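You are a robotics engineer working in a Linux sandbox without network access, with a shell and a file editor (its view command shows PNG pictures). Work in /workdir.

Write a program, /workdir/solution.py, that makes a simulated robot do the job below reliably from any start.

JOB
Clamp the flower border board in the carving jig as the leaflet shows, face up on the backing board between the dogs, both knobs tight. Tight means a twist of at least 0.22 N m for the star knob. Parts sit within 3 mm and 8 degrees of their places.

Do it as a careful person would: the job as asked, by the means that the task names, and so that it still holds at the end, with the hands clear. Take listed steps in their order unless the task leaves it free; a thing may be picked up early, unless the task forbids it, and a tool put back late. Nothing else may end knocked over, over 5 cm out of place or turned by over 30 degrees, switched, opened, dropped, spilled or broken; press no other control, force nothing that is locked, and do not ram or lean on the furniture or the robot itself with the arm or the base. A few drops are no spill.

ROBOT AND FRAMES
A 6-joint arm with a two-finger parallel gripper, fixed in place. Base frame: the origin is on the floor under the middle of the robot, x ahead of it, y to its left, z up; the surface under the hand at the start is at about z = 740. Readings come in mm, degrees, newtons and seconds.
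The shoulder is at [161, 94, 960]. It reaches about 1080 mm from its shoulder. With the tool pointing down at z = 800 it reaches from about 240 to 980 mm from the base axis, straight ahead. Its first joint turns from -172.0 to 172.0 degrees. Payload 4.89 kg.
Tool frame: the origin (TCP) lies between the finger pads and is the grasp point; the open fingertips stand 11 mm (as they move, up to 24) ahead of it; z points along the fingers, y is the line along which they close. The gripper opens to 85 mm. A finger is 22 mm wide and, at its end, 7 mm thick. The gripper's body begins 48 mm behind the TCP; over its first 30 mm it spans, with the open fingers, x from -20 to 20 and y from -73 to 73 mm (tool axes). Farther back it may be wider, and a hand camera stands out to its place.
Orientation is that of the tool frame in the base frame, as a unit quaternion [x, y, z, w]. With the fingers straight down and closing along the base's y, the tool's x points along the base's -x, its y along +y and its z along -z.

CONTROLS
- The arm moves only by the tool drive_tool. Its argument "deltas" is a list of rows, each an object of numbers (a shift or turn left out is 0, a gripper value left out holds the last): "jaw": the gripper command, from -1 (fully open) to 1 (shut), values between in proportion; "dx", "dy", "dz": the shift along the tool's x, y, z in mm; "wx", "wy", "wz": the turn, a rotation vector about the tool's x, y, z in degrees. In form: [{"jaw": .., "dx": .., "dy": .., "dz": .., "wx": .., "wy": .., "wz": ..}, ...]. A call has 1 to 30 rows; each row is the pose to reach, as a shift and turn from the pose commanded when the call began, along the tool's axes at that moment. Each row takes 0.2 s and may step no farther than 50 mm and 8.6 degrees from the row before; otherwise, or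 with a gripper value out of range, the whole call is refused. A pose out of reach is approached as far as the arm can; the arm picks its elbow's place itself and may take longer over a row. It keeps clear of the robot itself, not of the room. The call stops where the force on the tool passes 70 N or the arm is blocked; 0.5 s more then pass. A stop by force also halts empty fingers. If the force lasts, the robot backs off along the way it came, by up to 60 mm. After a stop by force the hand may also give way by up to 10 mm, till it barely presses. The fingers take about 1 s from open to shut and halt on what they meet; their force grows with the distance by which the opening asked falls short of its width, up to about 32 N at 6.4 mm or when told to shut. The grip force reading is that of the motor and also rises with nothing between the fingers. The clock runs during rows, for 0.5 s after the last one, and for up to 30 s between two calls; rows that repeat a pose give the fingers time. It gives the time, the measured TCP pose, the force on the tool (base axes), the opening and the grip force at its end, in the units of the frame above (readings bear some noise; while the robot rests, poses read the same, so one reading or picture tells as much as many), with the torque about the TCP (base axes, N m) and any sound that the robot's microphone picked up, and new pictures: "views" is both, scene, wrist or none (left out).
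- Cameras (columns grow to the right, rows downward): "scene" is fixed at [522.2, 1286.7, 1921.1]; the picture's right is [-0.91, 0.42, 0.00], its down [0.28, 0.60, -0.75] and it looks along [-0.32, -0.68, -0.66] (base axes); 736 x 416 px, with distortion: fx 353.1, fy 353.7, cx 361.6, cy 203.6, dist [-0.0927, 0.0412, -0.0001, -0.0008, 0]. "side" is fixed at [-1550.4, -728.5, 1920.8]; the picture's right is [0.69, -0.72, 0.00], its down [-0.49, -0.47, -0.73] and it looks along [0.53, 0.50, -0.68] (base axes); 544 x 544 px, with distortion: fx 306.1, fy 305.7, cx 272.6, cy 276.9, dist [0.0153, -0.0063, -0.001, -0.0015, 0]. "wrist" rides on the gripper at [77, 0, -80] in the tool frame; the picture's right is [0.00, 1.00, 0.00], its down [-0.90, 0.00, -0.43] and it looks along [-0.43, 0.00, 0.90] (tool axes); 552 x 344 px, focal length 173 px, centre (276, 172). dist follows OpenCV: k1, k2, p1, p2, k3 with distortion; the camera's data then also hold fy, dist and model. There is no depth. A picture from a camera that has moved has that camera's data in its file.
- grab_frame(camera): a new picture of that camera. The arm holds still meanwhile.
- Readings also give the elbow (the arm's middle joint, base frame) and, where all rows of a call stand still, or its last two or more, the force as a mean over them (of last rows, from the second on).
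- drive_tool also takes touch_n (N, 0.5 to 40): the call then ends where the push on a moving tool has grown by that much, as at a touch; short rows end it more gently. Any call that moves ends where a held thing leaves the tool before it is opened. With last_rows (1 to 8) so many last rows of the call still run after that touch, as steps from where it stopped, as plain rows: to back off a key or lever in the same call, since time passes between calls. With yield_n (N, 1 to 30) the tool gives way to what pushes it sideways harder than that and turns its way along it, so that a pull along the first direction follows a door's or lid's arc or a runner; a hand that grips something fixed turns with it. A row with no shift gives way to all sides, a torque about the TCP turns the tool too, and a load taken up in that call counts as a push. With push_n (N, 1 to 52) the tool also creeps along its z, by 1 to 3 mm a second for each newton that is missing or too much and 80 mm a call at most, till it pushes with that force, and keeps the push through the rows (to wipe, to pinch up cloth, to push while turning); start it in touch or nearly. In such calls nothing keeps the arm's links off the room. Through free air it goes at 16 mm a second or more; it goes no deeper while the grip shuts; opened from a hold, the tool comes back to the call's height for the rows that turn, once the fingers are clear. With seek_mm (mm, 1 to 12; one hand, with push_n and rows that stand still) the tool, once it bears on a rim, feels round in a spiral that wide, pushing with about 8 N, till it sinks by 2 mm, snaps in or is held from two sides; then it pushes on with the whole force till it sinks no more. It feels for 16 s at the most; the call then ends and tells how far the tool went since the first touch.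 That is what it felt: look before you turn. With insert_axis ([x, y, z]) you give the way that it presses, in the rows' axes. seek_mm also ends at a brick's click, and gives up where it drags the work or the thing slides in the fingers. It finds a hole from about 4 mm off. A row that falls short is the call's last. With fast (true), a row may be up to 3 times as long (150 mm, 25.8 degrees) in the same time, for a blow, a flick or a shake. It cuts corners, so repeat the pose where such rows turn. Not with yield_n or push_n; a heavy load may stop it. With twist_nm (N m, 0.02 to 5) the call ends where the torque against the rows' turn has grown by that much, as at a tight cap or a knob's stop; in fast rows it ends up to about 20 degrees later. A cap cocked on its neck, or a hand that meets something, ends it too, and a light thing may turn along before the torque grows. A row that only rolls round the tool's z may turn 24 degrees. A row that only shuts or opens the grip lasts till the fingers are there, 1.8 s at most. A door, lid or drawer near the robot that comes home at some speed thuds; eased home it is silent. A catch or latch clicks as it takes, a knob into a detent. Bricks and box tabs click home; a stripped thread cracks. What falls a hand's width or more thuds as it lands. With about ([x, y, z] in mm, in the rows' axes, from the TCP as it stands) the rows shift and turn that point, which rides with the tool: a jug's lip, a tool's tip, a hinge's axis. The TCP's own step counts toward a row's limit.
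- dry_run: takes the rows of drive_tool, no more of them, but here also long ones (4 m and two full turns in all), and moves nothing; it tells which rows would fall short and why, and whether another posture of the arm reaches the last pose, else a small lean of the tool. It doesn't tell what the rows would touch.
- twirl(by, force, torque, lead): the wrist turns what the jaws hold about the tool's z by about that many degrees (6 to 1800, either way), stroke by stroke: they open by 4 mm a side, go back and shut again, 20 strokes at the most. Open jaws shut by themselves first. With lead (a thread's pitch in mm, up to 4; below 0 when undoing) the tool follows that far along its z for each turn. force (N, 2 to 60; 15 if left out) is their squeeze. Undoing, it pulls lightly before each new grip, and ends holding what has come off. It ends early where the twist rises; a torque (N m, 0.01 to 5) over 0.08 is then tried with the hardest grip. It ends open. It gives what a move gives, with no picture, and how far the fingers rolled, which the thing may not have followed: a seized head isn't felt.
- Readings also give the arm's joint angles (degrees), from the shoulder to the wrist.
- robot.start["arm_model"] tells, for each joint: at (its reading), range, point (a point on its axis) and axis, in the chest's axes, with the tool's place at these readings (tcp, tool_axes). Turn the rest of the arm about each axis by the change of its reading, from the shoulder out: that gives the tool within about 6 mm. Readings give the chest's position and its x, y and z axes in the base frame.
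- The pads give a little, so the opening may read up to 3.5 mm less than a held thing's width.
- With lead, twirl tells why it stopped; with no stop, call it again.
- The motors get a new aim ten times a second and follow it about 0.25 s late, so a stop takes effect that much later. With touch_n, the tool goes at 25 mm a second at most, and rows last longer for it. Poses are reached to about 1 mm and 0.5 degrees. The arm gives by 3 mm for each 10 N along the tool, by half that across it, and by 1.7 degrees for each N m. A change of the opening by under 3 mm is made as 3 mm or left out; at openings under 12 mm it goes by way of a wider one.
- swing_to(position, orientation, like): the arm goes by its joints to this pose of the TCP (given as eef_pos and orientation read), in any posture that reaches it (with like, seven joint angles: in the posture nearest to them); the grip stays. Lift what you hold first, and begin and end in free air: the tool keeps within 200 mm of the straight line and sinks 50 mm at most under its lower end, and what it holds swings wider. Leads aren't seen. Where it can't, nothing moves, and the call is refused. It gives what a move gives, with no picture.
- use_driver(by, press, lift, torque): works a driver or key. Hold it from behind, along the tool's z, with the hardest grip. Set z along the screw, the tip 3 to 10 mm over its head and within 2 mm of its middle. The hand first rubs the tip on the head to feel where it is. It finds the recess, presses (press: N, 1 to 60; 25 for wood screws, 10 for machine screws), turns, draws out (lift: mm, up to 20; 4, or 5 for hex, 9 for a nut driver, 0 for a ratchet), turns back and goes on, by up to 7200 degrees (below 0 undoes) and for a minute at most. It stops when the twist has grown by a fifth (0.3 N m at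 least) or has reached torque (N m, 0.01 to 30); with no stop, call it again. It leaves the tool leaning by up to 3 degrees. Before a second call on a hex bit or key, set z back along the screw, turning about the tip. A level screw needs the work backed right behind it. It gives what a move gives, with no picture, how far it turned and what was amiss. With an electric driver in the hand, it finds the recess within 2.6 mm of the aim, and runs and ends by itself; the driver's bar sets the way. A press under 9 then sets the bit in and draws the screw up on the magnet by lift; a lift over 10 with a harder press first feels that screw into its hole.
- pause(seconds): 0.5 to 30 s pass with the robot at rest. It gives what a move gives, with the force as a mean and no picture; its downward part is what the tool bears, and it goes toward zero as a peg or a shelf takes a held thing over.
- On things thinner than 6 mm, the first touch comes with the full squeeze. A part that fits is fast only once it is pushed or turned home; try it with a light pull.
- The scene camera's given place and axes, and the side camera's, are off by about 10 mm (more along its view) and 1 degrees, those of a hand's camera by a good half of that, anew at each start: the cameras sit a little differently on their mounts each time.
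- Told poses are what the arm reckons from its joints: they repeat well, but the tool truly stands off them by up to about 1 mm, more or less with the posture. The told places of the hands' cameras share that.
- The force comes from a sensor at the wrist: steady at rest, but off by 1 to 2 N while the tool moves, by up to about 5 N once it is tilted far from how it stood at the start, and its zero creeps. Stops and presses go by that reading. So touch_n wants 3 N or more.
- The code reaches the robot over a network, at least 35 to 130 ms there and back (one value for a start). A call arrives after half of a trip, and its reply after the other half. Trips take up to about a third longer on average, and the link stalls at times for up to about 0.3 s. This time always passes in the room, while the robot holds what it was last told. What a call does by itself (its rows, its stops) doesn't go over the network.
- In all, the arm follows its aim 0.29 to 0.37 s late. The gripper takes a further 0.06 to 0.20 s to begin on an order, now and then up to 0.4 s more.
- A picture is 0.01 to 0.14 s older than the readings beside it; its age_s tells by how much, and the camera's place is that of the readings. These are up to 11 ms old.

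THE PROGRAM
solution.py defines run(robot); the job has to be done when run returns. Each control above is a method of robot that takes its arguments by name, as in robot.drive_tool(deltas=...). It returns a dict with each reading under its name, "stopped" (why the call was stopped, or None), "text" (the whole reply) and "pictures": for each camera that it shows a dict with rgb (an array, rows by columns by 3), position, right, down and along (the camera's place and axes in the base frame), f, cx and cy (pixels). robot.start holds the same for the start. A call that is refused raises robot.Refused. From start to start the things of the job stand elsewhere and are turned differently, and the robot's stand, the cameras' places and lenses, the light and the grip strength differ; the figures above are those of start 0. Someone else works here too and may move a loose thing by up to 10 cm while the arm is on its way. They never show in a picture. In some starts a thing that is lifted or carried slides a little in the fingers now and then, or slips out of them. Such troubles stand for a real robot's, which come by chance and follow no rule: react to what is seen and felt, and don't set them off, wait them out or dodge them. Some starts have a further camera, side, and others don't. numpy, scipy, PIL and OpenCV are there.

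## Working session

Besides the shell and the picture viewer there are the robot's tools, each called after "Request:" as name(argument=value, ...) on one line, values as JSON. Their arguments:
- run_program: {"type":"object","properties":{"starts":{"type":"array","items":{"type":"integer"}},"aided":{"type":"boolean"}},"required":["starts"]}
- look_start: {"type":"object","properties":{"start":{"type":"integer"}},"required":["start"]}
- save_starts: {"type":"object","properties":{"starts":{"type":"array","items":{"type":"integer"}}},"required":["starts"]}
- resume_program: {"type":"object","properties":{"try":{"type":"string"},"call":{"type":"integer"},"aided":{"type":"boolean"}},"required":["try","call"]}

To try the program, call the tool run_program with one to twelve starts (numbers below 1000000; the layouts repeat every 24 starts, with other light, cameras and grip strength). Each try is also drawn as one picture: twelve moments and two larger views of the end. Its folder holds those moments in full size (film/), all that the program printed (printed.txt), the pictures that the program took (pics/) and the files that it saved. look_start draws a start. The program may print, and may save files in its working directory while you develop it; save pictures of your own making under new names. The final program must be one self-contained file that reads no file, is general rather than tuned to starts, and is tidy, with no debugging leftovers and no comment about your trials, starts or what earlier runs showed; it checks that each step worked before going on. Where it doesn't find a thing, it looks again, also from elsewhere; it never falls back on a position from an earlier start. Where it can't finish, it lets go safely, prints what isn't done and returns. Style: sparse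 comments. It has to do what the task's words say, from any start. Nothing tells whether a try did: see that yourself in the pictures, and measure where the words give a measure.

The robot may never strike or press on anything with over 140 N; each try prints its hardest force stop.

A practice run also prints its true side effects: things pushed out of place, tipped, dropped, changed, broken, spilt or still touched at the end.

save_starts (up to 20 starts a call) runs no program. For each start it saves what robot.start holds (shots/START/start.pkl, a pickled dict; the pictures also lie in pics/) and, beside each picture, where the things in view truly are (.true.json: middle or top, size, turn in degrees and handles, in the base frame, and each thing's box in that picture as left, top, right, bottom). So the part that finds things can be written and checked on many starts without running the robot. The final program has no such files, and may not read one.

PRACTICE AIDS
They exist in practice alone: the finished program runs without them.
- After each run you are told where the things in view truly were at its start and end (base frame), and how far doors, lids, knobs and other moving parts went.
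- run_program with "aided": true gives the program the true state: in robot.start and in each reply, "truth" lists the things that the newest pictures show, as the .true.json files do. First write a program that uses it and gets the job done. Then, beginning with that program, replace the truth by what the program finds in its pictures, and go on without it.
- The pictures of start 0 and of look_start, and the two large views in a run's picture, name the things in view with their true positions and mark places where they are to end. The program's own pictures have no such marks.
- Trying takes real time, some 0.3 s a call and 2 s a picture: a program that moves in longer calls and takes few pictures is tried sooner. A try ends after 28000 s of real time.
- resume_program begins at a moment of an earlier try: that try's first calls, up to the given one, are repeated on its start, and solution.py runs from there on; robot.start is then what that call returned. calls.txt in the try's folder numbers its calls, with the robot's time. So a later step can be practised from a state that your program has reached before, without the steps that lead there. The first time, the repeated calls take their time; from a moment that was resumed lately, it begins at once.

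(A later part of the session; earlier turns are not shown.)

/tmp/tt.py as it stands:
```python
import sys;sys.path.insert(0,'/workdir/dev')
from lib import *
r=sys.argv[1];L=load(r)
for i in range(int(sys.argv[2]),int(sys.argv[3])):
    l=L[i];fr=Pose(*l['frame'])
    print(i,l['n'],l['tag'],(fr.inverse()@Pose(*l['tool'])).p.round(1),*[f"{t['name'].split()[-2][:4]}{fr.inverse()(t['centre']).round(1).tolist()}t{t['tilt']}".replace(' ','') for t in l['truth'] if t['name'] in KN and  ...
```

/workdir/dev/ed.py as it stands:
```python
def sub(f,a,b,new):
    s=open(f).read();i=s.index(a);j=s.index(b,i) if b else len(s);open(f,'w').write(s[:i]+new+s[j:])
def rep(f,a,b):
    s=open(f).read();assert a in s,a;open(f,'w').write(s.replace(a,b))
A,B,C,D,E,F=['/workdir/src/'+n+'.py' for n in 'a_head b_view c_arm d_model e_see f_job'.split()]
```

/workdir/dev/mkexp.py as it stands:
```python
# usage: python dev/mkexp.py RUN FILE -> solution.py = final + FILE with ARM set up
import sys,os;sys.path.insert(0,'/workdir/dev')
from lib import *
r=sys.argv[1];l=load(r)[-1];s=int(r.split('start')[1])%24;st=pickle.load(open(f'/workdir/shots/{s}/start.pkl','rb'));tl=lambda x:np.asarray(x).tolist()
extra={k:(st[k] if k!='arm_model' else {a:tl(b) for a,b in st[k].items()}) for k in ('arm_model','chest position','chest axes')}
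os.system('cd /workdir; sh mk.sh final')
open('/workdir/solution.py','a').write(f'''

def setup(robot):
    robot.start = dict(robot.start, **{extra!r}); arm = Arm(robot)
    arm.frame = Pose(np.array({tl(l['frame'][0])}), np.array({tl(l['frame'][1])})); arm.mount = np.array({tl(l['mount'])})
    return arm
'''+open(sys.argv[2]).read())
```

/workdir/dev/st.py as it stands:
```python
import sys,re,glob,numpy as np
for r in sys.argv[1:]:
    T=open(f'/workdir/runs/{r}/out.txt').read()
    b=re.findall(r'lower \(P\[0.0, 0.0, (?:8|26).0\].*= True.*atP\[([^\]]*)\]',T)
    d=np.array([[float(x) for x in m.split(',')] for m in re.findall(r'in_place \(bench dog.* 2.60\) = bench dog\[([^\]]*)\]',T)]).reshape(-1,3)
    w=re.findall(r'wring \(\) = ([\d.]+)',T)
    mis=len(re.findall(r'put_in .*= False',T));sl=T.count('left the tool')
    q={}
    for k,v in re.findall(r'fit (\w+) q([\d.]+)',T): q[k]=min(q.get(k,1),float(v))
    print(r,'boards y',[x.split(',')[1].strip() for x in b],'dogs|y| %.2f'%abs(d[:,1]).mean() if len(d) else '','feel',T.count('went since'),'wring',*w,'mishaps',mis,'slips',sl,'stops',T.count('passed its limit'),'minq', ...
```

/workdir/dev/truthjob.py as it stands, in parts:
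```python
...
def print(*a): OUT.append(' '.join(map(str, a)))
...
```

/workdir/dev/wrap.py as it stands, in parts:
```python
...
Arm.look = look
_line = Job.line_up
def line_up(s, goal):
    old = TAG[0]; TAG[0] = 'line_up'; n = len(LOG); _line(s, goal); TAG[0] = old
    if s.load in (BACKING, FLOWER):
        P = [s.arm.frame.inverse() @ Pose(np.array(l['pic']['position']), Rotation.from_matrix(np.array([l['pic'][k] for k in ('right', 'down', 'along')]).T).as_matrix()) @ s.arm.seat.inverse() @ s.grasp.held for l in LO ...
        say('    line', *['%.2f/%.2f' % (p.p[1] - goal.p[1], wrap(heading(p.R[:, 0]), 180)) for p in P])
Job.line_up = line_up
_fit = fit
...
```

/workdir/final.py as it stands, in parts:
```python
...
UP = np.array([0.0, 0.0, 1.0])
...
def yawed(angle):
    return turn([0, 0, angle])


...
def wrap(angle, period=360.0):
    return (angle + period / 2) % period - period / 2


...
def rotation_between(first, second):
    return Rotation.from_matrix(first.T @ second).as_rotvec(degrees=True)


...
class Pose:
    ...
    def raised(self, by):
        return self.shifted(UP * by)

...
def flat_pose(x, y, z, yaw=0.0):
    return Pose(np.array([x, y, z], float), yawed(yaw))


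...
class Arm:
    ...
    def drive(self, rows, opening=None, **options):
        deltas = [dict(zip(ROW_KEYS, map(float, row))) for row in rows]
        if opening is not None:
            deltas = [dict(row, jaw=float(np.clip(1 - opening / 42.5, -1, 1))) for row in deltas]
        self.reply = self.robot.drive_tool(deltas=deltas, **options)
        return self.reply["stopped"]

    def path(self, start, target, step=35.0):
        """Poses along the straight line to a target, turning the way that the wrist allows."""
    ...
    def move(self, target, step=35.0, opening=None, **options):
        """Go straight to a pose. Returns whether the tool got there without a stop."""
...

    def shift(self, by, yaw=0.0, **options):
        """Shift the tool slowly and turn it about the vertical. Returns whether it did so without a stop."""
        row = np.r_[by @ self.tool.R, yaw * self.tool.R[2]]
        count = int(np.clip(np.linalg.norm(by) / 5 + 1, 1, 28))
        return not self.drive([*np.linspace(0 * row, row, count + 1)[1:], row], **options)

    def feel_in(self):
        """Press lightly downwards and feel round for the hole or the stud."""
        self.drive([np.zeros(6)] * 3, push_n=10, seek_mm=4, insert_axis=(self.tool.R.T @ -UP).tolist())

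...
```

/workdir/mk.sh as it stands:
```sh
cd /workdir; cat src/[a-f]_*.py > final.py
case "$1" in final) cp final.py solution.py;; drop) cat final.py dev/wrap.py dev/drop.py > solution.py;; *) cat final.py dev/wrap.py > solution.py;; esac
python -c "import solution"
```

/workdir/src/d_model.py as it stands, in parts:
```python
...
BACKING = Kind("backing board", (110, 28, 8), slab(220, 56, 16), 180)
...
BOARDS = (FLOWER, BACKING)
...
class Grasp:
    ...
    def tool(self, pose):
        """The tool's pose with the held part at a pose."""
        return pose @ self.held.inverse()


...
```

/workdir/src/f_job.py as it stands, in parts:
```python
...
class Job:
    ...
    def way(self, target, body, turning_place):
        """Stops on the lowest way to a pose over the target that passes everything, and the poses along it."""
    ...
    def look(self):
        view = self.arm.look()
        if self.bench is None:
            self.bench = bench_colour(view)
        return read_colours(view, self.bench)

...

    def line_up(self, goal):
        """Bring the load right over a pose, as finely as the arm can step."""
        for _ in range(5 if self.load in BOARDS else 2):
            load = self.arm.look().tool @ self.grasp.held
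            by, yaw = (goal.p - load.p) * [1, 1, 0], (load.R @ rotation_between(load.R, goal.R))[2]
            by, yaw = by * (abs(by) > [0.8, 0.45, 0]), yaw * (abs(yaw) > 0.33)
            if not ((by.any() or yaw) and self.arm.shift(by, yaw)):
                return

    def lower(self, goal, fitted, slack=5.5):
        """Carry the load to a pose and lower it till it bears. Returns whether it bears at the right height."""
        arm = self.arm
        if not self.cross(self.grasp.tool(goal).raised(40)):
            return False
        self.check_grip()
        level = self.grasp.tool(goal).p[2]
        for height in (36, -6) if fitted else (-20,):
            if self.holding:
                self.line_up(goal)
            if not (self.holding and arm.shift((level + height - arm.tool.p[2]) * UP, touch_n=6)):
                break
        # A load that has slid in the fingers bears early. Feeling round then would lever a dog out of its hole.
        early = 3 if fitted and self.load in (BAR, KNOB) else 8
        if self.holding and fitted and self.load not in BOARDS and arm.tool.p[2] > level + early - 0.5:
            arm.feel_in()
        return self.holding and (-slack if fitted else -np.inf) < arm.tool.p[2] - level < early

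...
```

Request:
run_program(starts=[22,103,106,107,108,109,110,111], aided=true)

```text
start 22: the program ran to its end; ended at 860 s after 379 calls; force stops 0; side effects: none; picture: runs/037_start22/film.png
truly, at the start (base frame, mm): pale backing board middle [653.0, -11.0, 748.0], turned -141.0 degrees; flower border board middle [499.0, -207.0, 750.0], turned -127.0 degrees; bench dog middle [800.0, -25.0, 771.0], turned 45.0 degrees; bench dog middle [838.0, -63.0, 771.0], turned 45.0 degrees; bench dog middle [876.0, -101.0, 771.0], turned 45.0 degrees; bench dog middle [914.0, -139.0, 771.0], turned 45.0 degrees; clamp bar middle [386.0, -381.0, 748.0], turned -170.0 degrees; clamp bar middle [715.0, -412.0, 748.0], turned -52.0 degrees; star knob middle [482.0, -343.0, 751.0], turned 145.0 degrees; star knob middle [558.0, -362.0, 751.0], turned 40.0 degrees; short petal middle [374.0, -650.0, 748.0], turned -143.0 degrees; long petal middle [314.0, -710.0, 748.0], turned -137.0 degrees; long petal middle [420.0, -696.0, 748.0], turned 57.0 degrees
truly, at the end (base frame, mm): pale backing board middle [696.0, -229.0, 774.0], turned -135.0 degrees; flower border board middle [696.0, -229.0, 792.0], turned -135.0 degrees; bench dog middle [712.0, -154.0, 771.0], turned 46.0 degrees; bench dog middle [620.0, -246.0, 771.0], turned 46.0 degrees; bench dog middle [679.0, -304.0, 771.0], turned 45.0 degrees; bench dog middle [771.0, -213.0, 771.0], turned 45.0 degrees; clamp bar middle [612.0, -312.0, 810.0], turned -135.0 degrees; clamp bar middle [779.0, -146.0, 810.0], turned -135.0 degrees; star knob middle [612.0, -313.0, 829.0], turned 132.0 degrees; star knob middle [779.0, -146.0, 829.0], turned 10.0 degrees; short petal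 middle [374.0, -650.0, 748.0], turned -143.0 degrees; long petal middle [420.0, -696.0, 748.0], turned 57.0 degrees; short petal middle [466.0, -742.0, 748.0], turned -124.0 degrees; long petal middle [314.0, -710.0, 748.0], turned -137.0 degrees
The flower border board is clamped and both knobs are tight.

start 103: the program ran to its end; ended at 1031 s after 517 calls; force stops 0; side effects: none; picture: runs/037_start103/film.png
truly, at the start (base frame, mm): pale backing board middle [648.0, 24.0, 748.0], turned -125.0 degrees; flower border board middle [505.0, -174.0, 750.0], turned -133.0 degrees; bench dog middle [800.0, 46.0, 771.0], turned 45.0 degrees; bench dog middle [838.0, 8.0, 771.0], turned 45.0 degrees; bench dog middle [876.0, -30.0, 771.0], turned 45.0 degrees; bench dog middle [914.0, -69.0, 771.0], turned 45.0 degrees; clamp bar middle [444.0, -436.0, 748.0], turned 61.0 degrees; clamp bar middle [475.0, -346.0, 748.0], turned -151.0 degrees; star knob middle [566.0, -361.0, 751.0], turned -39.0 degrees; star knob middle [620.0, -412.0, 751.0], turned -32.0 degrees
truly, at the end (base frame, mm): pale backing board middle [698.0, -159.0, 774.0], turned -135.0 degrees; flower border board middle [696.0, -158.0, 792.0], turned -135.0 degrees; bench dog middle [712.0, -83.0, 771.0], turned 45.0 degrees; bench dog middle [621.0, -175.0, 771.0], turned 45.0 degrees; bench dog middle [679.0, -234.0, 771.0], turned 45.0 degrees; bench dog middle [771.0, -142.0, 771.0], turned 45.0 degrees; clamp bar middle [613.0, -242.0, 810.0], turned 46.0 degrees; clamp bar middle [779.0, -75.0, 810.0], turned -135.0 degrees; star knob middle [779.0, -75.0, 829.0], turned -80.0 degrees; star knob middle [612.0, -242.0, 829.0], turned -85.0 degrees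; carving jig leaflet middle [830.0, -402.0, 873.0], turned -133.0 degrees; short petal middle [374.0, -579.0, 748.0], turned -143.0 degrees; long petal middle [420.0, -625.0, 748.0], turned 57.0 degrees; short petal middle [466.0, -671.0, 748.0], turned -124.0 degrees; long petal middle [314.0, -639.0, 748.0], turned -137.0 degrees
The flower border board is clamped and both knobs are tight.

start 106: the program ran to its end; ended at 795 s after 342 calls; force stops 0; side effects: none; picture: runs/037_start106/film.png
truly, at the start (base frame, mm): pale backing board middle [381.0, -405.0, 748.0], turned -170.0 degrees; flower border board middle [102.0, -401.0, 750.0], turned -169.0 degrees; bench dog middle [498.0, -483.0, 771.0], turned 0.0 degrees; bench dog middle [498.0, -537.0, 771.0], turned 0.0 degrees; bench dog middle [498.0, -591.0, 771.0], turned 0.0 degrees; bench dog middle [498.0, -645.0, 771.0], turned 0.0 degrees; clamp bar middle [42.0, -508.0, 748.0], turned -44.0 degrees; clamp bar middle [303.0, -681.0, 748.0], turned 25.0 degrees; star knob middle [101.0, -605.0, 751.0], turned 74.0 degrees; star knob middle [28.0, -658.0, 751.0], turned -139.0 degrees
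truly, at the end (base frame, mm): pale backing board middle [280.0, -555.0, 774.0], turned -180.0 degrees; flower border board middle [279.0, -555.0, 792.0], turned 180.0 degrees; bench dog middle [345.0, -513.0, 771.0], turned 0.0 degrees; bench dog middle [215.0, -513.0, 771.0], turned -1.0 degrees; bench dog middle [215.0, -595.0, 771.0], turned 0.0 degrees; bench dog middle [345.0, -595.0, 771.0], turned 0.0 degrees; clamp bar middle [162.0, -554.0, 810.0], turned 0.0 degrees; clamp bar middle [399.0, -554.0, 810.0], turned 0.0 degrees; star knob middle [398.0, -554.0, 829.0], turned 39.0 degrees; star knob middle [162.0, -554.0, 829.0], turned -144.0 degrees; short petal middle [-245.0, -624.0, 748.0], turned 172.0 degrees; long petal middle [-245.0, -689.0, 748.0], turned 12.0 degrees; carving jig leaflet middle [220.0, -884.0, 873.0], turned 173.0 degrees; short petal middle [-245.0, -754.0, 748.0], turned -169.0 degrees; long petal middle [-330.0, -624.0, 748.0], turned 178.0 degrees
The flower border board is clamped and both knobs are tight.

start 107: the program ran to its end; ended at 999 s after 488 calls; force stops 0; side effects: none; picture: runs/037_start107/film.png
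truly, at the start (base frame, mm): pale backing board middle [756.0, -21.0, 748.0], turned -124.0 degrees; flower border board middle [564.0, -199.0, 750.0], turned -133.0 degrees; bench dog middle [870.0, -25.0, 771.0], turned 45.0 degrees; bench dog middle [909.0, -63.0, 771.0], turned 45.0 degrees; bench dog middle [947.0, -101.0, 771.0], turned 45.0 degrees; bench dog middle [985.0, -140.0, 771.0], turned 45.0 degrees; clamp bar middle [796.0, -447.0, 748.0], turned -123.0 degrees; clamp bar middle [923.0, -288.0, 748.0], turned 30.0 degrees; star knob middle [628.0, -360.0, 751.0], turned -128.0 degrees; star knob middle [680.0, -470.0, 751.0], turned -112.0 degrees
truly, at the end (base frame, mm): pale backing board middle [769.0, -227.0, 774.0], turned -136.0 degrees; flower border board middle [768.0, -230.0, 792.0], turned -135.0 degrees; bench dog middle [784.0, -154.0, 771.0], turned 54.0 degrees; bench dog middle [692.0, -246.0, 771.0], turned 37.0 degrees; bench dog middle [750.0, -304.0, 771.0], turned -77.0 degrees; bench dog middle [842.0, -213.0, 771.0], turned 125.0 degrees; clamp bar middle [682.0, -313.0, 810.0], turned -134.0 degrees; clamp bar middle [851.0, -145.0, 810.0], turned 45.0 degrees; star knob middle [850.0, -146.0, 829.0], turned -169.0 degrees; star knob middle [683.0, -313.0, 829.0], turned -172.0 degrees; short petal middle [445.0, -650.0, 748.0], turned -143.0 degrees; long petal middle [491.0, -696.0, 748.0], turned 57.0 degrees; short petal middle [537.0, -742.0, 748.0], turned -124.0 degrees; carving jig leaflet middle [976.0, -481.0, 873.0], turned -135.0 degrees; long petal middle [385.0, -710.0, 748.0], turned -137.0 degrees
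The flower border board is clamped and both knobs are tight.

start 108: the program ran to its end; ended at 861 s after 404 calls; force stops 0; side effects: none; picture: runs/037_start108/film.png
truly, at the start (base frame, mm): pale backing board middle [517.0, -25.0, 748.0], turned -137.0 degrees; flower border board middle [371.0, -206.0, 750.0], turned 86.0 degrees; bench dog middle [694.0, 11.0, 771.0], turned 45.0 degrees; bench dog middle [732.0, -28.0, 771.0], turned 45.0 degrees; bench dog middle [770.0, -66.0, 771.0], turned 45.0 degrees; bench dog middle [808.0, -104.0, 771.0], turned 45.0 degrees; clamp bar middle [554.0, -518.0, 748.0], turned -40.0 degrees; clamp bar middle [436.0, -436.0, 748.0], turned 177.0 degrees; star knob middle [460.0, -368.0, 751.0], turned 51.0 degrees; star knob middle [562.0, -410.0, 751.0], turned -14.0 degrees; short petal middle [268.0, -614.0, 748.0], turned -143.0 degrees; long petal middle [314.0, -660.0, 748.0], turned 57.0 degrees
truly, at the end (base frame, mm): pale backing board middle [591.0, -194.0, 774.0], turned -135.0 degrees; flower border board middle [591.0, -194.0, 792.0], turned -136.0 degrees; bench dog middle [606.0, -119.0, 771.0], turned 45.0 degrees; bench dog middle [515.0, -210.0, 771.0], turned 45.0 degrees; bench dog middle [573.0, -269.0, 771.0], turned 47.0 degrees; bench dog middle [665.0, -177.0, 771.0], turned 45.0 degrees; clamp bar middle [507.0, -278.0, 810.0], turned 45.0 degrees; clamp bar middle [673.0, -110.0, 810.0], turned -135.0 degrees; star knob middle [506.0, -277.0, 829.0], turned 12.0 degrees; star knob middle [673.0, -110.0, 829.0], turned -51.0 degrees; short petal middle [268.0, -614.0, 748.0], turned -143.0 degrees; long petal middle [314.0, -660.0, 748.0], turned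 57.0 degrees; short petal middle [360.0, -706.0, 748.0], turned -124.0 degrees; carving jig leaflet middle [804.0, -379.0, 873.0], turned -135.0 degrees; long petal middle [208.0, -675.0, 748.0], turned -137.0 degrees
The flower border board is clamped and both knobs are tight.

start 109: the program ran to its end; ended at 907 s after 413 calls; force stops 0; side effects: none; picture: runs/037_start109/film.png
truly, at the start (base frame, mm): pale backing board middle [708.0, 85.0, 748.0], turned 65.0 degrees; flower border board middle [507.0, -110.0, 750.0], turned -143.0 degrees; bench dog middle [835.0, 81.0, 771.0], turned 45.0 degrees; bench dog middle [873.0, 43.0, 771.0], turned 45.0 degrees; bench dog middle [911.0, 5.0, 771.0], turned 45.0 degrees; bench dog middle [950.0, -33.0, 771.0], turned 45.0 degrees; clamp bar middle [520.0, -254.0, 748.0], turned -13.0 degrees; clamp bar middle [455.0, -362.0, 748.0], turned 162.0 degrees; star knob middle [583.0, -314.0, 751.0], turned 3.0 degrees; star knob middle [643.0, -363.0, 751.0], turned 17.0 degrees
truly, at the end (base frame, mm): pale backing board middle [731.0, -123.0, 774.0], turned 45.0 degrees; flower border board middle [732.0, -124.0, 792.0], turned -135.0 degrees; bench dog middle [748.0, -48.0, 771.0], turned 45.0 degrees; bench dog middle [656.0, -140.0, 771.0], turned 45.0 degrees; bench dog middle [714.0, -198.0, 771.0], turned 45.0 degrees; bench dog middle [806.0, -106.0, 771.0], turned 45.0 degrees; clamp bar middle [814.0, -40.0, 810.0], turned 45.0 degrees; clamp bar middle [648.0, -207.0, 810.0], turned -135.0 degrees; star knob middle [815.0, -40.0, 829.0], turned -51.0 degrees; star knob middle [648.0, -206.0, 829.0], turned 7.0 degrees; short petal middle [409.0, -544.0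, 748.0], turned -143.0 degrees; long petal middle [455.0, -590.0, 748.0], turned 57.0 degrees; short petal middle [501.0, -636.0, 748.0], turned -124.0 degrees; carving jig leaflet middle [944.0, -308.0, 873.0], turned -132.0 degrees; long petal middle [349.0, -604.0, 748.0], turned -137.0 degrees
The flower border board is clamped and both knobs are tight.

start 110: the program ran to its end; ended at 905 s after 395 calls; force stops 0; side effects: none; picture: runs/037_start110/film.png
truly, at the start (base frame, mm): pale backing board middle [678.0, -66.0, 748.0], turned -134.0 degrees; flower border board middle [492.0, -282.0, 750.0], turned -111.0 degrees; bench dog middle [800.0, -95.0, 771.0], turned 45.0 degrees; bench dog middle [838.0, -134.0, 771.0], turned 45.0 degrees; bench dog middle [876.0, -172.0, 771.0], turned 45.0 degrees; bench dog middle [914.0, -210.0, 771.0], turned 45.0 degrees; clamp bar middle [680.0, -524.0, 748.0], turned 169.0 degrees; clamp bar middle [475.0, -526.0, 748.0], turned 91.0 degrees; star knob middle [541.0, -459.0, 751.0], turned 16.0 degrees; star knob middle [627.0, -609.0, 751.0], turned 62.0 degrees
truly, at the end (base frame, mm): pale backing board middle [696.0, -299.0, 774.0], turned -135.0 degrees; flower border board middle [696.0, -300.0, 792.0], turned -136.0 degrees; bench dog middle [712.0, -225.0, 771.0], turned 45.0 degrees; bench dog middle [620.0, -317.0, 771.0], turned 45.0 degrees; bench dog middle [679.0, -375.0, 771.0], turned 45.0 degrees; bench dog middle [771.0, -283.0, 771.0], turned 45.0 degrees; clamp bar middle [779.0, -217.0, 810.0], turned -135.0 degrees; clamp bar middle [612.0, -383.0, 810.0], turned 46.0 degrees; star knob middle [779.0, -216.0, 829.0], turned -51.0 degrees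; star knob middle [612.0, -383.0, 829.0], turned 9.0 degrees; short petal middle [374.0, -721.0, 748.0], turned -143.0 degrees; long petal middle [420.0, -767.0, 748.0], turned 57.0 degrees; short petal middle [466.0, -812.0, 748.0], turned -124.0 degrees; carving jig leaflet middle [916.0, -504.0, 873.0], turned -137.0 degrees; long petal middle [314.0, -781.0, 748.0], turned -137.0 degrees
The flower border board is clamped and both knobs are tight.

start 111: the program ran to its end; ended at 818 s after 364 calls; force stops 0; side effects: none; picture: runs/037_start111/film.png
truly, at the start (base frame, mm): pale backing board middle [646.0, -115.0, 748.0], turned -154.0 degrees; flower border board middle [474.0, -318.0, 750.0], turned -138.0 degrees; bench dog middle [800.0, -95.0, 771.0], turned 45.0 degrees; bench dog middle [838.0, -134.0, 771.0], turned 45.0 degrees; bench dog middle [876.0, -172.0, 771.0], turned 45.0 degrees; bench dog middle [914.0, -210.0, 771.0], turned 45.0 degrees; clamp bar middle [768.0, -481.0, 748.0], turned -62.0 degrees; clamp bar middle [568.0, -676.0, 748.0], turned -115.0 degrees; star knob middle [502.0, -482.0, 751.0], turned -27.0 degrees; star knob middle [584.0, -529.0, 751.0], turned 14.0 degrees; short petal middle [374.0, -721.0, 748.0], turned -143.0 degrees; long petal middle [420.0, -767.0, 748.0], turned 57.0 degrees; long petal middle [314.0, -781.0, 748.0], turned -137.0 degrees
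truly, at the end (base frame, mm): pale backing board middle [696.0, -300.0, 774.0], turned -135.0 degrees; flower border board middle [697.0, -300.0, 792.0], turned -135.0 degrees; bench dog middle [712.0, -225.0, 771.0], turned 45.0 degrees; bench dog middle [620.0, -317.0, 771.0], turned 46.0 degrees; bench dog middle [679.0, -375.0, 771.0], turned 45.0 degrees; bench dog middle [771.0, -283.0, 771.0], turned 45.0 degrees; clamp bar middle [779.0, -217.0, 810.0], turned -135.0 degrees; clamp bar middle [613.0, -383.0, 810.0], turned -135.0 degrees; star knob middle [612.0, -383.0, 829.0], turned -48.0 degrees; star knob middle [779.0, -216.0, 829.0], turned -49.0 degrees; short petal middle [374.0, -721.0, 748.0], turned -143.0 degrees; long petal middle [420.0, -767.0, 748.0], turned 57.0 degrees; short petal middle [466.0, -812.0, 748.0], turned -124.0 degrees; carving jig leaflet middle [895.0, -588.0, 873.0], turned -139.0 degrees; long petal middle [314.0, -781.0, 748.0], turned -137.0 degrees
The flower border board is clamped and both knobs are tight.
```

```bash
cd /workdir; python dev/st.py 037_start{22,103,106,107,108,109,110,111}; python dev/ev.py 037_start103 037_start107 | grep -v -E 'wring|find_on|tighten|knob'
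```

```text
037_start22 boards y ['-0.0', '-0.1'] dogs|y| 40.89 feel 3 wring 0.37 0.39 mishaps 0 slips 0 stops 0 minq reach 0.83 check 0.72 in_pl 0.81
037_start103 boards y ['-0.9', '0.6'] dogs|y| 40.70 feel 2 wring 0.38 0.37 mishaps 1 slips 0 stops 0 minq reach 0.00 check 0.73 in_pl 0.77
037_start106 boards y ['-0.4', '-0.7'] dogs|y| 40.76 feel 3 wring 0.42 0.44 mishaps 0 slips 0 stops 0 minq reach 0.87 check 0.66 in_pl 0.78
037_start107 boards y ['-0.3', '-1.0'] dogs|y| 40.85 feel 6 wring 0.42 0.42 mishaps 1 slips 1 stops 0 minq reach 0.81 check 0.70 in_pl 0.75
037_start108 boards y ['-1.0', '-0.4'] dogs|y| 40.70 feel 3 wring 0.41 0.37 mishaps 0 slips 0 stops 0 minq reach 0.92 check 0.77 in_pl 0.79
037_start109 boards y ['0.8', '-0.9'] dogs|y| 40.98 feel 0 wring 0.42 0.37 mishaps 1 slips 0 stops 0 minq reach 0.38 check 0.77 in_pl 0.74
037_start110 boards y ['-0.1', '-0.1'] dogs|y| 41.02 feel 3 wring 0.38 0.37 mishaps 0 slips 0 stops 0 minq reach 0.87 check 0.71 in_pl 0.79
037_start111 boards y ['-0.1', '-0.0'] dogs|y| 40.95 feel 1 wring 0.40 0.37 mishaps 0 slips 0 stops 0 minq reach 0.93 check 0.76 in_pl 0.78
== 037_start103
214 t316 L78 pick False w50.4 tilt-0 q0.96 q0.00
229 t343 L84 survey
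236 t357 L86 pick True w34.4 tilt0 q0.94 q0.93
243 t366 L89 lower True w34.4 atP[118.5,0.5,70.4] tilt0 q0.89
373 t690 L93 pick True w34.4 tilt0 q0.96 q0.95
380 t698 L96 lower True w34.4 atP[-117.6,0.7,70.1] tilt0 q0.96
517 t1030 L100 survey

== 037_start107
125 t192 L41 lower False w43.2 atP[139.6,154.8,90.4] tilt0
150 t243 L50 survey
150 t243 L50 choose (back[140.9,152.1,-18]y12t0 G[0,0,14.5]w56/72 P[0,0,8] True)
159 t260 L52 pick True w55.9 tilt-0 q1.00 q1.00
    line 0.35/0.26 q0.82
    line 0.21/0.26
166 t269 L55 lower True w55.9 atP[0.7,-0.3,8.1] tilt-0
196 t306 L67 lower False w56.4 atP[-0.6,-1.1,23] tilt-0
    line 0.01/0.20 -0.10/0.19 q0.91
    line -0.64/0.21 0.59/0.20 -0.42/0.21
209 t316 L73 lower True w56.4 atP[0.1,-1,27.7] tilt-0
232 t363 L81 lower False w28.1 atP[117.4,0.5,47.1] tilt-14 q0.95
241 t370 L85 lower True w28.1 atP[117.5,-0.2,45.1] tilt-12 q0.95
396 t734 L114 pick True w34.3 tilt-0 q0.92 q0.91
405 t743 L118 lower True w34.3 atP[-118.7,-0,69.6] tilt-0 q0.98
488 t999 L122 survey
```

```bash
cd /workdir && python /tmp/tt.py 037_start107 52 80 | sed 's/benc//g' | cut -c1-190; grep -n -A32 '^159 t260 L52 pick' runs/037_start107/out.txt | cut -c1-170 | grep -v 'dog\['
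```

```text
52 162 check_grip [  0.1  -0.1 103.9] back[-0.0,1.2,90.0]t1 [64.3,43.0,6.0]t0 [-65.8,43.0,6.0]t0 [-65.1,-39.8,6.0]t0 [63.6,-39.8,6.0]t0
53 163 line_up [  0.1  -0.1 103.9] back[-0.0,1.2,90.0]t1 [64.3,43.0,6.0]t0 [-65.8,43.0,6.0]t0 [-65.1,-39.8,6.0]t0 [63.6,-39.8,6.0]t0
54 165 line_up [ 0.7 -0.2 59.3] back[-0.0,1.2,46.0]t1 [64.3,43.0,6.0]t0 [-65.8,43.0,6.0]t0 [-65.1,-39.8,6.0]t0 [63.6,-39.8,6.0]t0
55 169 put_in [ 0.7 -0.2 97.2] back[0.7,0.5,9.0]t0 [64.3,43.0,6.0]t0 [-65.8,43.0,6.0]t0 [-65.1,-39.8,6.0]t0 [63.6,-39.8,6.0]t0
56 172 survey [ 40.4  20.3 230. ] back[0.7,0.5,9.0]t0 [64.3,43.0,6.0]t0 [-65.8,43.0,6.0]t0 [-65.1,-39.8,6.0]t0 [63.6,-39.8,6.0]t0
57 174 survey [-249.9   19.8  230.3] back[0.7,0.5,9.0]t0 [64.3,43.0,6.0]t0 [-65.8,43.0,6.0]t0 [-65.1,-39.8,6.0]t0 [63.6,-39.8,6.0]t0
58 176 reach_for [-122.6  164.    82.2] back[0.7,0.5,9.0]t0 [64.3,43.0,6.0]t0 [-65.8,43.0,6.0]t0 [-65.1,-39.8,6.0]t0 [63.6,-39.8,6.0]t0
59 178 reach_for [-120.6  164.    27.3] back[0.7,0.5,9.0]t0 [64.3,43.0,6.0]t0 [-65.8,43.0,6.0]t0 [-65.1,-39.8,6.0]t0 [63.6,-39.8,6.0]t0
60 184 check_grip [ -0.7   0.5 102. ] back[0.7,0.5,9.0]t0 bord[-0.7,2.0,90.0]t0 [64.3,43.0,6.0]t0 [-65.8,43.0,6.0]t0 [-65.1,-39.8,6.0]t0 [63.6,-39.8,6.0]t0
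61 185 line_up [ -0.7   0.5 102. ] back[0.7,0.5,9.0]t0 bord[-0.7,2.0,90.0]t0 [64.3,43.0,6.0]t0 [-65.8,43.0,6.0]t0 [-65.1,-39.8,6.0]t0 [63.6,-39.8,6.0]t0
62 187 line_up [ -0.9  -0.2 101.8] back[0.7,0.5,9.0]t0 bord[-0.7,0.5,90.0]t0 [64.3,43.0,6.0]t0 [-65.8,43.0,6.0]t0 [-65.1,-39.8,6.0]t0 [63.6,-39.8,6.0]t0
63 189 line_up [-0.8 -0.7 74.9] back[0.7,0.5,9.0]t0 bord[-0.7,0.5,63.0]t0 [64.3,43.0,6.0]t0 [-65.8,43.0,6.0]t0 [-65.1,-39.8,6.0]t0 [63.6,-39.8,6.0]t0
64 191 line_up [-0.8  0.2 75.6] back[0.7,0.5,9.0]t0 bord[-0.7,2.0,64.0]t0 [64.3,43.0,6.0]t0 [-65.8,43.0,6.0]t0 [-65.1,-39.8,6.0]t0 [63.6,-39.8,6.0]t0
65 193 line_up [-0.8  0.1 75.5] back[0.7,0.5,9.0]t0 bord[-0.7,2.0,64.0]t0 [64.3,43.0,6.0]t0 [-65.8,43.0,6.0]t0 [-65.1,-39.8,6.0]t0 [63.6,-39.8,6.0]t0
66 195 line_up [-0.8 -0.7 74.8] back[0.7,0.5,9.0]t0 bord[-0.7,0.5,63.0]t0 [64.3,43.0,6.0]t0 [-65.8,43.0,6.0]t0 [-65.1,-39.8,6.0]t0 [63.6,-39.8,6.0]t0
67 199 check_grip [  0.3  -0.4 102.5] back[2.8,1.2,9.0]t0 bord[-0.0,1.2,96.0]t1 [65.0,42.3,6.0]t0 [-66.5,42.3,6.0]t0 [-65.8,-39.1,6.0]t0 [64.3,-40.5,6.0]t0
68 200 line_up [  0.3  -0.4 102.5] back[2.8,1.2,9.0]t0 bord[-0.0,1.2,96.0]t1 [65.0,42.3,6.0]t0 [-66.5,42.3,6.0]t0 [-65.8,-39.1,6.0]t0 [64.3,-40.5,6.0]t0
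69 202 line_up [ -0.6  -0.4 103. ] back[2.8,1.2,9.0]t0 bord[-0.7,0.5,96.0]t1 [65.0,42.3,6.0]t0 [-66.5,42.3,6.0]t0 [-65.8,-39.1,6.0]t0 [64.3,-40.5,6.0]t0
70 204 line_up [-0.6 -0.7 69.3] back[2.8,1.2,9.0]t0 bord[-0.7,0.5,63.0]t1 [65.0,42.3,6.0]t0 [-66.5,42.3,6.0]t0 [-65.8,-39.1,6.0]t0 [64.3,-40.5,6.0]t0
71 206 line_up [-0.6  0.2 69.7] back[2.8,1.2,9.0]t0 bord[-0.7,2.0,63.0]t1 [65.0,42.3,6.0]t0 [-66.5,42.3,6.0]t0 [-65.8,-39.1,6.0]t0 [64.3,-40.5,6.0]t0
72 208 line_up [-0.8 -0.7 70.1] back[2.8,1.2,9.0]t0 bord[-0.7,0.5,63.0]t1 [65.0,42.3,6.0]t0 [-66.5,42.3,6.0]t0 [-65.8,-39.1,6.0]t0 [64.3,-40.5,6.0]t0
73 212 put_in [ -0.5  -0.8 110.3] back[2.8,1.2,9.0]t0 bord[-0.0,-0.2,27.0]t0 [65.0,42.3,6.0]t0 [-65.1,42.3,6.0]t0 [-65.1,-39.8,6.0]t0 [64.3,-40.5,6.0]t0
74 215 survey [ 40.6  20.3 229.5] back[2.8,1.2,9.0]t0 bord[-0.0,-0.2,27.0]t0 [65.0,42.3,6.0]t0 [-65.1,42.3,6.0]t0 [-65.1,-39.8,6.0]t0 [64.3,-40.5,6.0]t0
75 217 survey [-249.9   19.6  230.1] back[2.8,1.2,9.0]t0 bord[-0.0,-0.2,27.0]t0 [65.0,42.3,6.0]t0 [-65.1,42.3,6.0]t0 [-65.1,-39.8,6.0]t0 [64.3,-40.5,6.0]t0
76 219 reach_for [  66.5 -151.5   86.3] back[2.8,1.2,9.0]t0 bord[-0.0,-0.2,27.0]t0 [65.0,42.3,6.0]t0 [-65.1,42.3,6.0]t0 [-65.1,-39.8,6.0]t0 [64.3,-40.5,6.0]t0
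77 221 reach_for [  66.2 -151.3   32.1] back[2.8,1.2,9.0]t0 bord[-0.0,-0.2,27.0]t0 [65.0,42.3,6.0]t0 [-65.1,42.3,6.0]t0 [-65.1,-39.8,6.0]t0 [64.3,-40.5,6.0]t0
78 227 check_grip [114.9  -0.5 109.7] back[2.8,1.2,9.0]t0 bord[-0.0,-0.2,27.0]t0 [65.0,42.3,6.0]t0 [-65.1,42.3,6.0]t0 [-65.1,-39.8,6.0]t0 [64.3,-40.5,6.0]t0
79 228 line_up [114.9  -0.5 109.7] back[2.8,1.2,9.0]t0 bord[-0.0,-0.2,27.0]t0 [65.0,42.3,6.0]t0 [-65.1,42.3,6.0]t0 [-65.1,-39.8,6.0]t0 [64.3,-40.5,6.0]t0
84:159 t260 L52 pick (backing board[140.9, 152.1, -18.0]y12t0 G[0.0, 0.0, 14.5]w56/72) = True w55.9 tilt-0 
85-    fit check_grip q0.82 [0.0, -0.1, 0.6] [0.0, 0.1, -0.0]
86-162 t264 L53 check_grip () = None G[0.1, 0.0, 14.6]w56/72 
87-    line 0.35/0.26
88-    line 0.21/0.26
89-166 t269 L55 lower (P[0.0, 0.0, 8.0] True 2) = True w55.9 atP[0.7, -0.3, 8.1] tilt-0 
90-    fit in_place q0.99 [0.7, -0.3, 0.0] [0.0, 0.0, 0.2]
91-169 t272 L56 in_place (backing board[0.0, 0.0, 8.0]y0t0 .. 2.00) = backing board[0.7, -0.3, 8.0]y0t0  
92-169 t272 L56 put_in (backing board[0.0, 0.0, 8.0]y0t0 (2.40 0.60)) = True  
93-    fit in_place q0.85 [1.3, -0.8, 0.0] [0.0, 0.0, 0.1]
94-174 t280 L58 in_place (backing board[0.0, 0.0, 8.0]y0t0 .. 2.60) = backing board[1.3, -0.8, 8.0]y0t0  
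95-    fit in_place q0.87 [-0.2, -0.2, 0.0] [0.0, 0.0, 0.0]
97-    fit in_place q0.81 [-0.1, -0.4, 0.0] [0.0, 0.0, 0.0]
99-    fit in_place q0.86 [0.3, -0.7, 0.0] [0.0, 0.0, 0.0]
101-    fit in_place q0.87 [-0.8, -0.9, 0.0] [0.0, 0.0, 0.0]
103-174 t280 L58 survey () = None (flower board[-121.9, 163.4, -16.0]y2t0 clamp bar[-132.6, -176.0, -18.0]y13t0 clamp bar[69.6, -153.0, -18.0]y164t0 star knob[-231.4, -10
104-174 t280 L58 choose (flower board[0.0, 0.0, 26.0]y0t0 (2.40)) = (flower board[-121.9, 163.4, -16.0]y2t0 G[0.0, 0.0, 13.0]w56/72 P[0.0, 0.0, 26.0] True)  
105-    fit reach_for q0.99 [0.2, 0.9, 0.0] [0.0, 0.0, -0.1]
106-    fit reach_for q0.99 [-0.3, 0.0, 0.0] [0.0, 0.0, 0.0]
107-179 t289 L60 reach_for (flower board[-121.9, 163.4, -16.0]y2t0 G[0.0, 0.0, 13.0]w56/72) = True  
108-181 t293 L60 pick (flower board[-121.9, 163.4, -16.0]y2t0 G[0.0, 0.0, 13.0]w56/72) = True w55.9 tilt0 
109-    fit check_grip q0.90 [0.0, -0.2, -0.0] [-0.0, 0.2, 0.1]
110-184 t296 L61 check_grip () = None G[0.5, 0.0, 12.9]w56/72 
111-    line 0.68/0.20 -0.05/0.21
112-    line -0.79/0.21 0.58/0.19 0.51/0.19 -0.43/0.20
113-196 t306 L67 lower (P[0.0, 0.0, 26.0] True 2) = False w56.4 atP[-0.6, -1.1, 23.0] tilt-0 
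114-    fit check_grip q0.91 [0.0, -0.2, 5.0] [-0.0, -0.9, -1.0]
115-199 t308 L68 check_grip () = None G[0.5, 0.0, 7.9]w56/72 
116-    line 0.01/0.20 -0.10/0.19
```

```bash
cd /workdir && cat > /tmp/e38.py <<'E'
def run(robot):
    arm = setup(robot); a = np.radians(25.48)
    arm.seat = Pose(np.array([76.9, 0, -79.64]), np.array([[0, 1, 0], [-np.cos(a), 0, -np.sin(a)], [-np.sin(a), 0, np.cos(a)]]).T)
    arm.shift(40 * UP); t0 = arm.look().tool; q0 = arm.angles; cmd = np.zeros(3)
    def step(by, **k):
        nonlocal cmd
        cmd = cmd + by; arm.shift(np.array(by, float), **k); v = arm.look().tool
        print(*['%5.2f' % x for x in (*cmd, *(v.p - t0.p - cmd))], '|', *['%5.2f' % x for x in rotation_between(t0.R, v.R)])
    for k in range(10): step([0, 0.2, 0])
    for k in range(10): step([0, -0.2, 0])
    for k in range(8): step([0, 0, -4])
    for k in range(4): step([0, 0, 8])
    for d in (3, -3, 3.3, -3, 3.3, -3, -3.3, 3): step([0, d, 0])
E
python dev/mkexp.py 023_start5 /tmp/e38.py
```

```text
(no output)
```

Request:
resume_program(try="023_start5", call=244)

```text
start 5: the program ran to its end; ended at 503 s after 82 calls; force stops 0; side effects: jg backing is still touched; picture: runs/038_start5/film.png
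truly, at the start (base frame, mm): pale backing board middle [692.0, 8.0, 748.0], turned -129.0 degrees; flower border board middle [511.0, -202.0, 750.0], turned -141.0 degrees; bench dog middle [835.0, 11.0, 771.0], turned 45.0 degrees; bench dog middle [873.0, -28.0, 771.0], turned 45.0 degrees; bench dog middle [911.0, -66.0, 771.0], turned 45.0 degrees; bench dog middle [950.0, -104.0, 771.0], turned 45.0 degrees; clamp bar middle [692.0, -534.0, 748.0], turned 61.0 degrees; clamp bar middle [460.0, -385.0, 748.0], turned 118.0 degrees; star knob middle [685.0, -400.0, 751.0], turned 15.0 degrees; star knob middle [607.0, -385.0, 751.0], turned 22.0 degrees
truly, at the end (base frame, mm): pale backing board middle [730.0, -193.0, 896.0], turned -135.0 degrees; flower border board middle [511.0, -202.0, 750.0], turned -141.0 degrees; bench dog middle [748.0, -119.0, 771.0], turned 45.0 degrees; bench dog middle [656.0, -211.0, 771.0], turned 47.0 degrees; bench dog middle [714.0, -268.0, 771.0], turned 46.0 degrees; bench dog middle [806.0, -177.0, 771.0], turned 45.0 degrees; clamp bar middle [692.0, -534.0, 748.0], turned 61.0 degrees; clamp bar middle [460.0, -385.0, 748.0], turned 118.0 degrees; star knob middle [607.0, -385.0, 751.0], turned 22.0 degrees; carving jig leaflet middle [969.0, -420.0, 873.0], turned -145.0 degrees
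 0.00  0.20  0.00  0.00 -0.21 -0.00 | -0.00  0.00 -0.00
 0.00  0.40  0.00  0.00 -0.41 -0.00 | -0.01  0.00 -0.00
 0.00  0.60  0.00  0.00 -0.61 -0.00 | -0.00  0.00 -0.00
 0.00  0.80  0.00  0.00 -0.81 -0.00 | -0.00  0.00 -0.00
 0.00  1.00  0.00  0.65 -0.05  0.09 |  0.02  0.01  0.00
 0.00  1.20  0.00  0.59 -0.32 -0.02 |  0.02  0.01  0.01
 0.00  1.40  0.00  0.59 -0.52  0.08 |  0.02  0.01  0.01
 0.00  1.60  0.00  0.59 -0.72 -0.02 |  0.02  0.01  0.01
 0.00  1.80  0.00  0.36  0.12 -0.20 |  0.00  0.00  0.00
 0.00  2.00  0.00  0.36 -0.08 -0.30 |  0.01  0.00  0.00
 0.00  1.80  0.00  0.36  0.13 -0.30 |  0.01  0.00  0.01
 0.00  1.60  0.00  0.36  0.33 -0.30 |  0.01  0.00  0.01
 0.00  1.40  0.00  0.36  0.52 -0.30 |  0.01  0.00  0.00
 0.00  1.20  0.00  0.58 -0.34  0.19 |  0.01  0.01 -0.01
 0.00  1.00  0.00  0.58 -0.15  0.19 |  0.01  0.01 -0.01
 0.00  0.80  0.00  0.58  0.05  0.19 |  0.01  0.01 -0.01
 0.00  0.60  0.00  0.58  0.25  0.19 |  0.01  0.01 -0.01
 0.00  0.40  0.00  0.58  0.45  0.19 |  0.01  0.01 -0.01
 0.00  0.20  0.00  0.95 -0.14  0.17 |  0.01  0.02 -0.02
 0.00  0.00  0.00  0.95  0.06  0.17 |  0.01  0.02 -0.02
 0.00  0.00 -4.00  0.89 -0.00  0.06 |  0.01  0.03 -0.01
 0.00  0.00 -8.00  0.93 -0.21  0.09 |  0.01  0.01 -0.00
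 0.00  0.00 -12.00  0.03 -0.13 -0.23 |  0.01  0.02  0.00
 0.00  0.00 -16.00  0.29 -0.26  0.19 |  0.01  0.01  0.01
 0.00  0.00 -20.00  0.29 -0.26 -0.21 |  0.01  0.01  0.01
 0.00  0.00 -24.00  0.42 -0.24  0.30 |  0.03  0.00 -0.00
 0.00  0.00 -28.00  0.36 -0.04  0.10 |  0.04  0.00 -0.01
 0.00  0.00 -32.00  0.37 -0.19 -0.02 |  0.03  0.02 -0.01
 0.00  0.00 -24.00  0.35 -0.08 -0.20 |  0.01 -0.00 -0.01
 0.00  0.00 -16.00  0.44 -0.40  0.08 |  0.02  0.01  0.00
 0.00  0.00 -8.00  0.36 -0.33  0.30 |  0.02  0.00 -0.01
 0.00  0.00  0.00  0.14 -0.14  0.30 |  0.03  0.00 -0.02
 0.00  3.00  0.00  0.66  0.34 -0.21 |  0.01  0.01 -0.00
 0.00  0.00  0.00  0.20  0.12  0.01 |  0.02 -0.01  0.01
 0.00  3.30  0.00  0.61  0.09 -0.13 |  0.01  0.02 -0.02
 0.00  0.30  0.00  0.14 -0.12  0.10 |  0.02 -0.00  0.01
 0.00  3.60  0.00  0.50 -0.03 -0.20 | -0.00 -0.00 -0.02
 0.00  0.60  0.00  0.26 -0.02 -0.08 |  0.03 -0.02 -0.02
 0.00 -2.70  0.00 -0.06  0.09 -0.31 |  0.01  0.01 -0.01
 0.00  0.30  0.00  0.29  0.16 -0.20 |  0.02  0.00  0.00
```

```bash
cd /workdir && python - <<'E'
import sys;sys.path.insert(0,'dev')
from ed import *
sub(C,"    def shift(self","    def feel_in",'''    def shift(self, by, yaw=0.0, **options):
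        """Shift sideways and turn about the vertical, then go on slowly up or down. Returns whether nothing stopped it."""
        heights = np.linspace(0, by[2], int(min(abs(by[2]) / 5 + 2, 29)))[1:]
        rows = [np.r_[np.r_[by[:2], z] @ self.tool.R, yaw * self.tool.R[2]] for z in heights]
        return not self.drive(rows + rows[-1:], **options)

''')
sub(F,"    def line_up(self","    def lower",'''    def descend(self, goal, heights):
        """Lower the load through heights over a pose till it touches. The arm's scatter is averaged out on the way."""
        for count, height in enumerate(heights, 1):
            load = self.arm.look().tool @ self.grasp.held
            by = (goal.raised(height).p - load.p) / [count, count, 1]
            yaw = (load.R @ rotation_between(load.R, goal.R))[2]
            if not (self.holding and self.arm.shift(by, yaw * (abs(yaw) > 0.33), touch_n=6)):
                return

''')
sub(F,"        for height in (36, -6) if fitted","        # A load that",'''        stages = np.linspace(arm.tool.p[2] - level, 36, 5 if self.load in BOARDS else 2)[1:]
        self.descend(goal, [*stages, -6] if fitted else [-20])
''')
sub('dev/wrap.py',"_line = Job.line_up","    if s.load in","""_line = Job.descend
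def line_up(s, goal, heights):
    old = TAG[0]; TAG[0] = 'line_up'; n = len(LOG); _line(s, goal, heights); TAG[0] = old
""")
rep('dev/wrap.py',"Job.line_up = line_up","Job.descend = line_up")
E
cat > /tmp/e39.py <<'E'
def run(robot):
    arm = setup(robot); a = np.radians(25.48)
    arm.seat = Pose(np.array([76.9, 0, -79.64]), np.array([[0, 1, 0], [-np.cos(a), 0, -np.sin(a)], [-np.sin(a), 0, np.cos(a)]]).T)
    arm.bias = np.array([-0.41, 0, 0.1])
    rng = np.random.default_rng(1); t0 = arm.tool.raised(10); E = []
    job = Job(robot); job.arm = arm; job.load = BACKING; job.grasp = Grasp(flat_pose(0, 0, 0), 56, 72)
    _l = arm.look
    def look():
        v = _l(); log.append(v.tool.p[1] - t0.p[1]); yw[:] = [rotation_between(t0.R, v.tool.R)[2]]; return v
    arm.look = look
    for k in range(14):
        arm.move(Pose(t0.p + [rng.uniform(-250, 100), rng.uniform(0, 140), 82], yawed(rng.uniform(-50, 50)) @ t0.R))
        arm.move(t0.raised(82)); log = []; yw = []
        job.descend(t0, [70, 59, 47, 36, 28])
        for d in (12, 12): arm.look(); arm.shift(-d * UP, touch_n=6)
        arm.look(); E.append(log)
        print(*['%5.2f' % x for x in log + yw])
        arm.shift(70 * UP)
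    print(np.sqrt((np.array(E) ** 2).mean(0)).round(2))
E
python dev/mkexp.py 023_start5 /tmp/e39.py
```

```text
(no output)
```

Request:
resume_program(try="023_start5", call=244)

```text
start 5: the program ran to its end; ended at 717 s after 252 calls; force stops 0; side effects: jg backing is still touched; picture: runs/039_start5/film.png
truly, at the start (base frame, mm): pale backing board middle [692.0, 8.0, 748.0], turned -129.0 degrees; flower border board middle [511.0, -202.0, 750.0], turned -141.0 degrees; bench dog middle [835.0, 11.0, 771.0], turned 45.0 degrees; bench dog middle [873.0, -28.0, 771.0], turned 45.0 degrees; bench dog middle [911.0, -66.0, 771.0], turned 45.0 degrees; bench dog middle [950.0, -104.0, 771.0], turned 45.0 degrees; clamp bar middle [692.0, -534.0, 748.0], turned 61.0 degrees; clamp bar middle [460.0, -385.0, 748.0], turned 118.0 degrees; star knob middle [685.0, -400.0, 751.0], turned 15.0 degrees; star knob middle [607.0, -385.0, 751.0], turned 22.0 degrees
truly, at the end (base frame, mm): pale backing board middle [730.0, -194.0, 939.0], turned -134.0 degrees; flower border board middle [511.0, -202.0, 750.0], turned -141.0 degrees; bench dog middle [748.0, -119.0, 771.0], turned 45.0 degrees; bench dog middle [656.0, -211.0, 771.0], turned 47.0 degrees; bench dog middle [714.0, -268.0, 771.0], turned 46.0 degrees; bench dog middle [806.0, -177.0, 771.0], turned 45.0 degrees; clamp bar middle [692.0, -534.0, 748.0], turned 61.0 degrees; clamp bar middle [460.0, -385.0, 748.0], turned 118.0 degrees; star knob middle [685.0, -400.0, 751.0], turned 15.0 degrees; star knob middle [607.0, -385.0, 751.0], turned 22.0 degrees; carving jig leaflet middle [969.0, -420.0, 873.0], turned -145.0 degrees
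 0.74 -0.25 -0.24 -0.83 -0.61 -0.10 -0.46 -0.38 -0.06
 0.42 -0.22 -0.57  0.18  0.33  0.35 -0.12  0.07  0.28
-0.17 -0.19 -0.12  0.58 -0.27 -0.42  0.16  0.31 -0.02
 1.29 -0.58  0.23 -0.46 -0.46 -0.44 -0.01 -0.08  0.03
-0.16 -0.52 -0.29 -0.44 -0.50 -0.12 -0.26 -0.43 -0.06
 0.75 -0.22  0.37 -0.50 -0.10 -0.12 -0.43 -0.29  0.12
 1.39 -0.40 -0.46  0.38 -0.88  0.33 -0.26  0.06 -0.21
 0.25 -0.25 -0.02 -0.18  0.03 -0.13  0.10  0.13  0.18
-0.96  0.47  0.50  0.25  0.24  0.19  0.14  0.32  0.16
 0.15 -0.22 -0.26 -0.24 -0.12 -0.25 -0.49 -0.16  0.00
-0.36 -0.66  0.27  0.42  0.35 -0.05 -0.27 -0.12 -0.29
 0.10  0.07  0.04  0.09  0.00  0.44 -0.15 -0.29 -0.04
 0.35 -0.78  0.13 -0.04 -0.09  0.01 -0.29 -0.23 -0.18
 0.58  0.18  0.27 -0.59 -0.80  0.11 -0.09 -0.14 -0.31
[0.68 0.41 0.31 0.43 0.43 0.26 0.27 0.25]
```

```bash
cd /workdir && sh mk.sh
```

```text
(no output)
```

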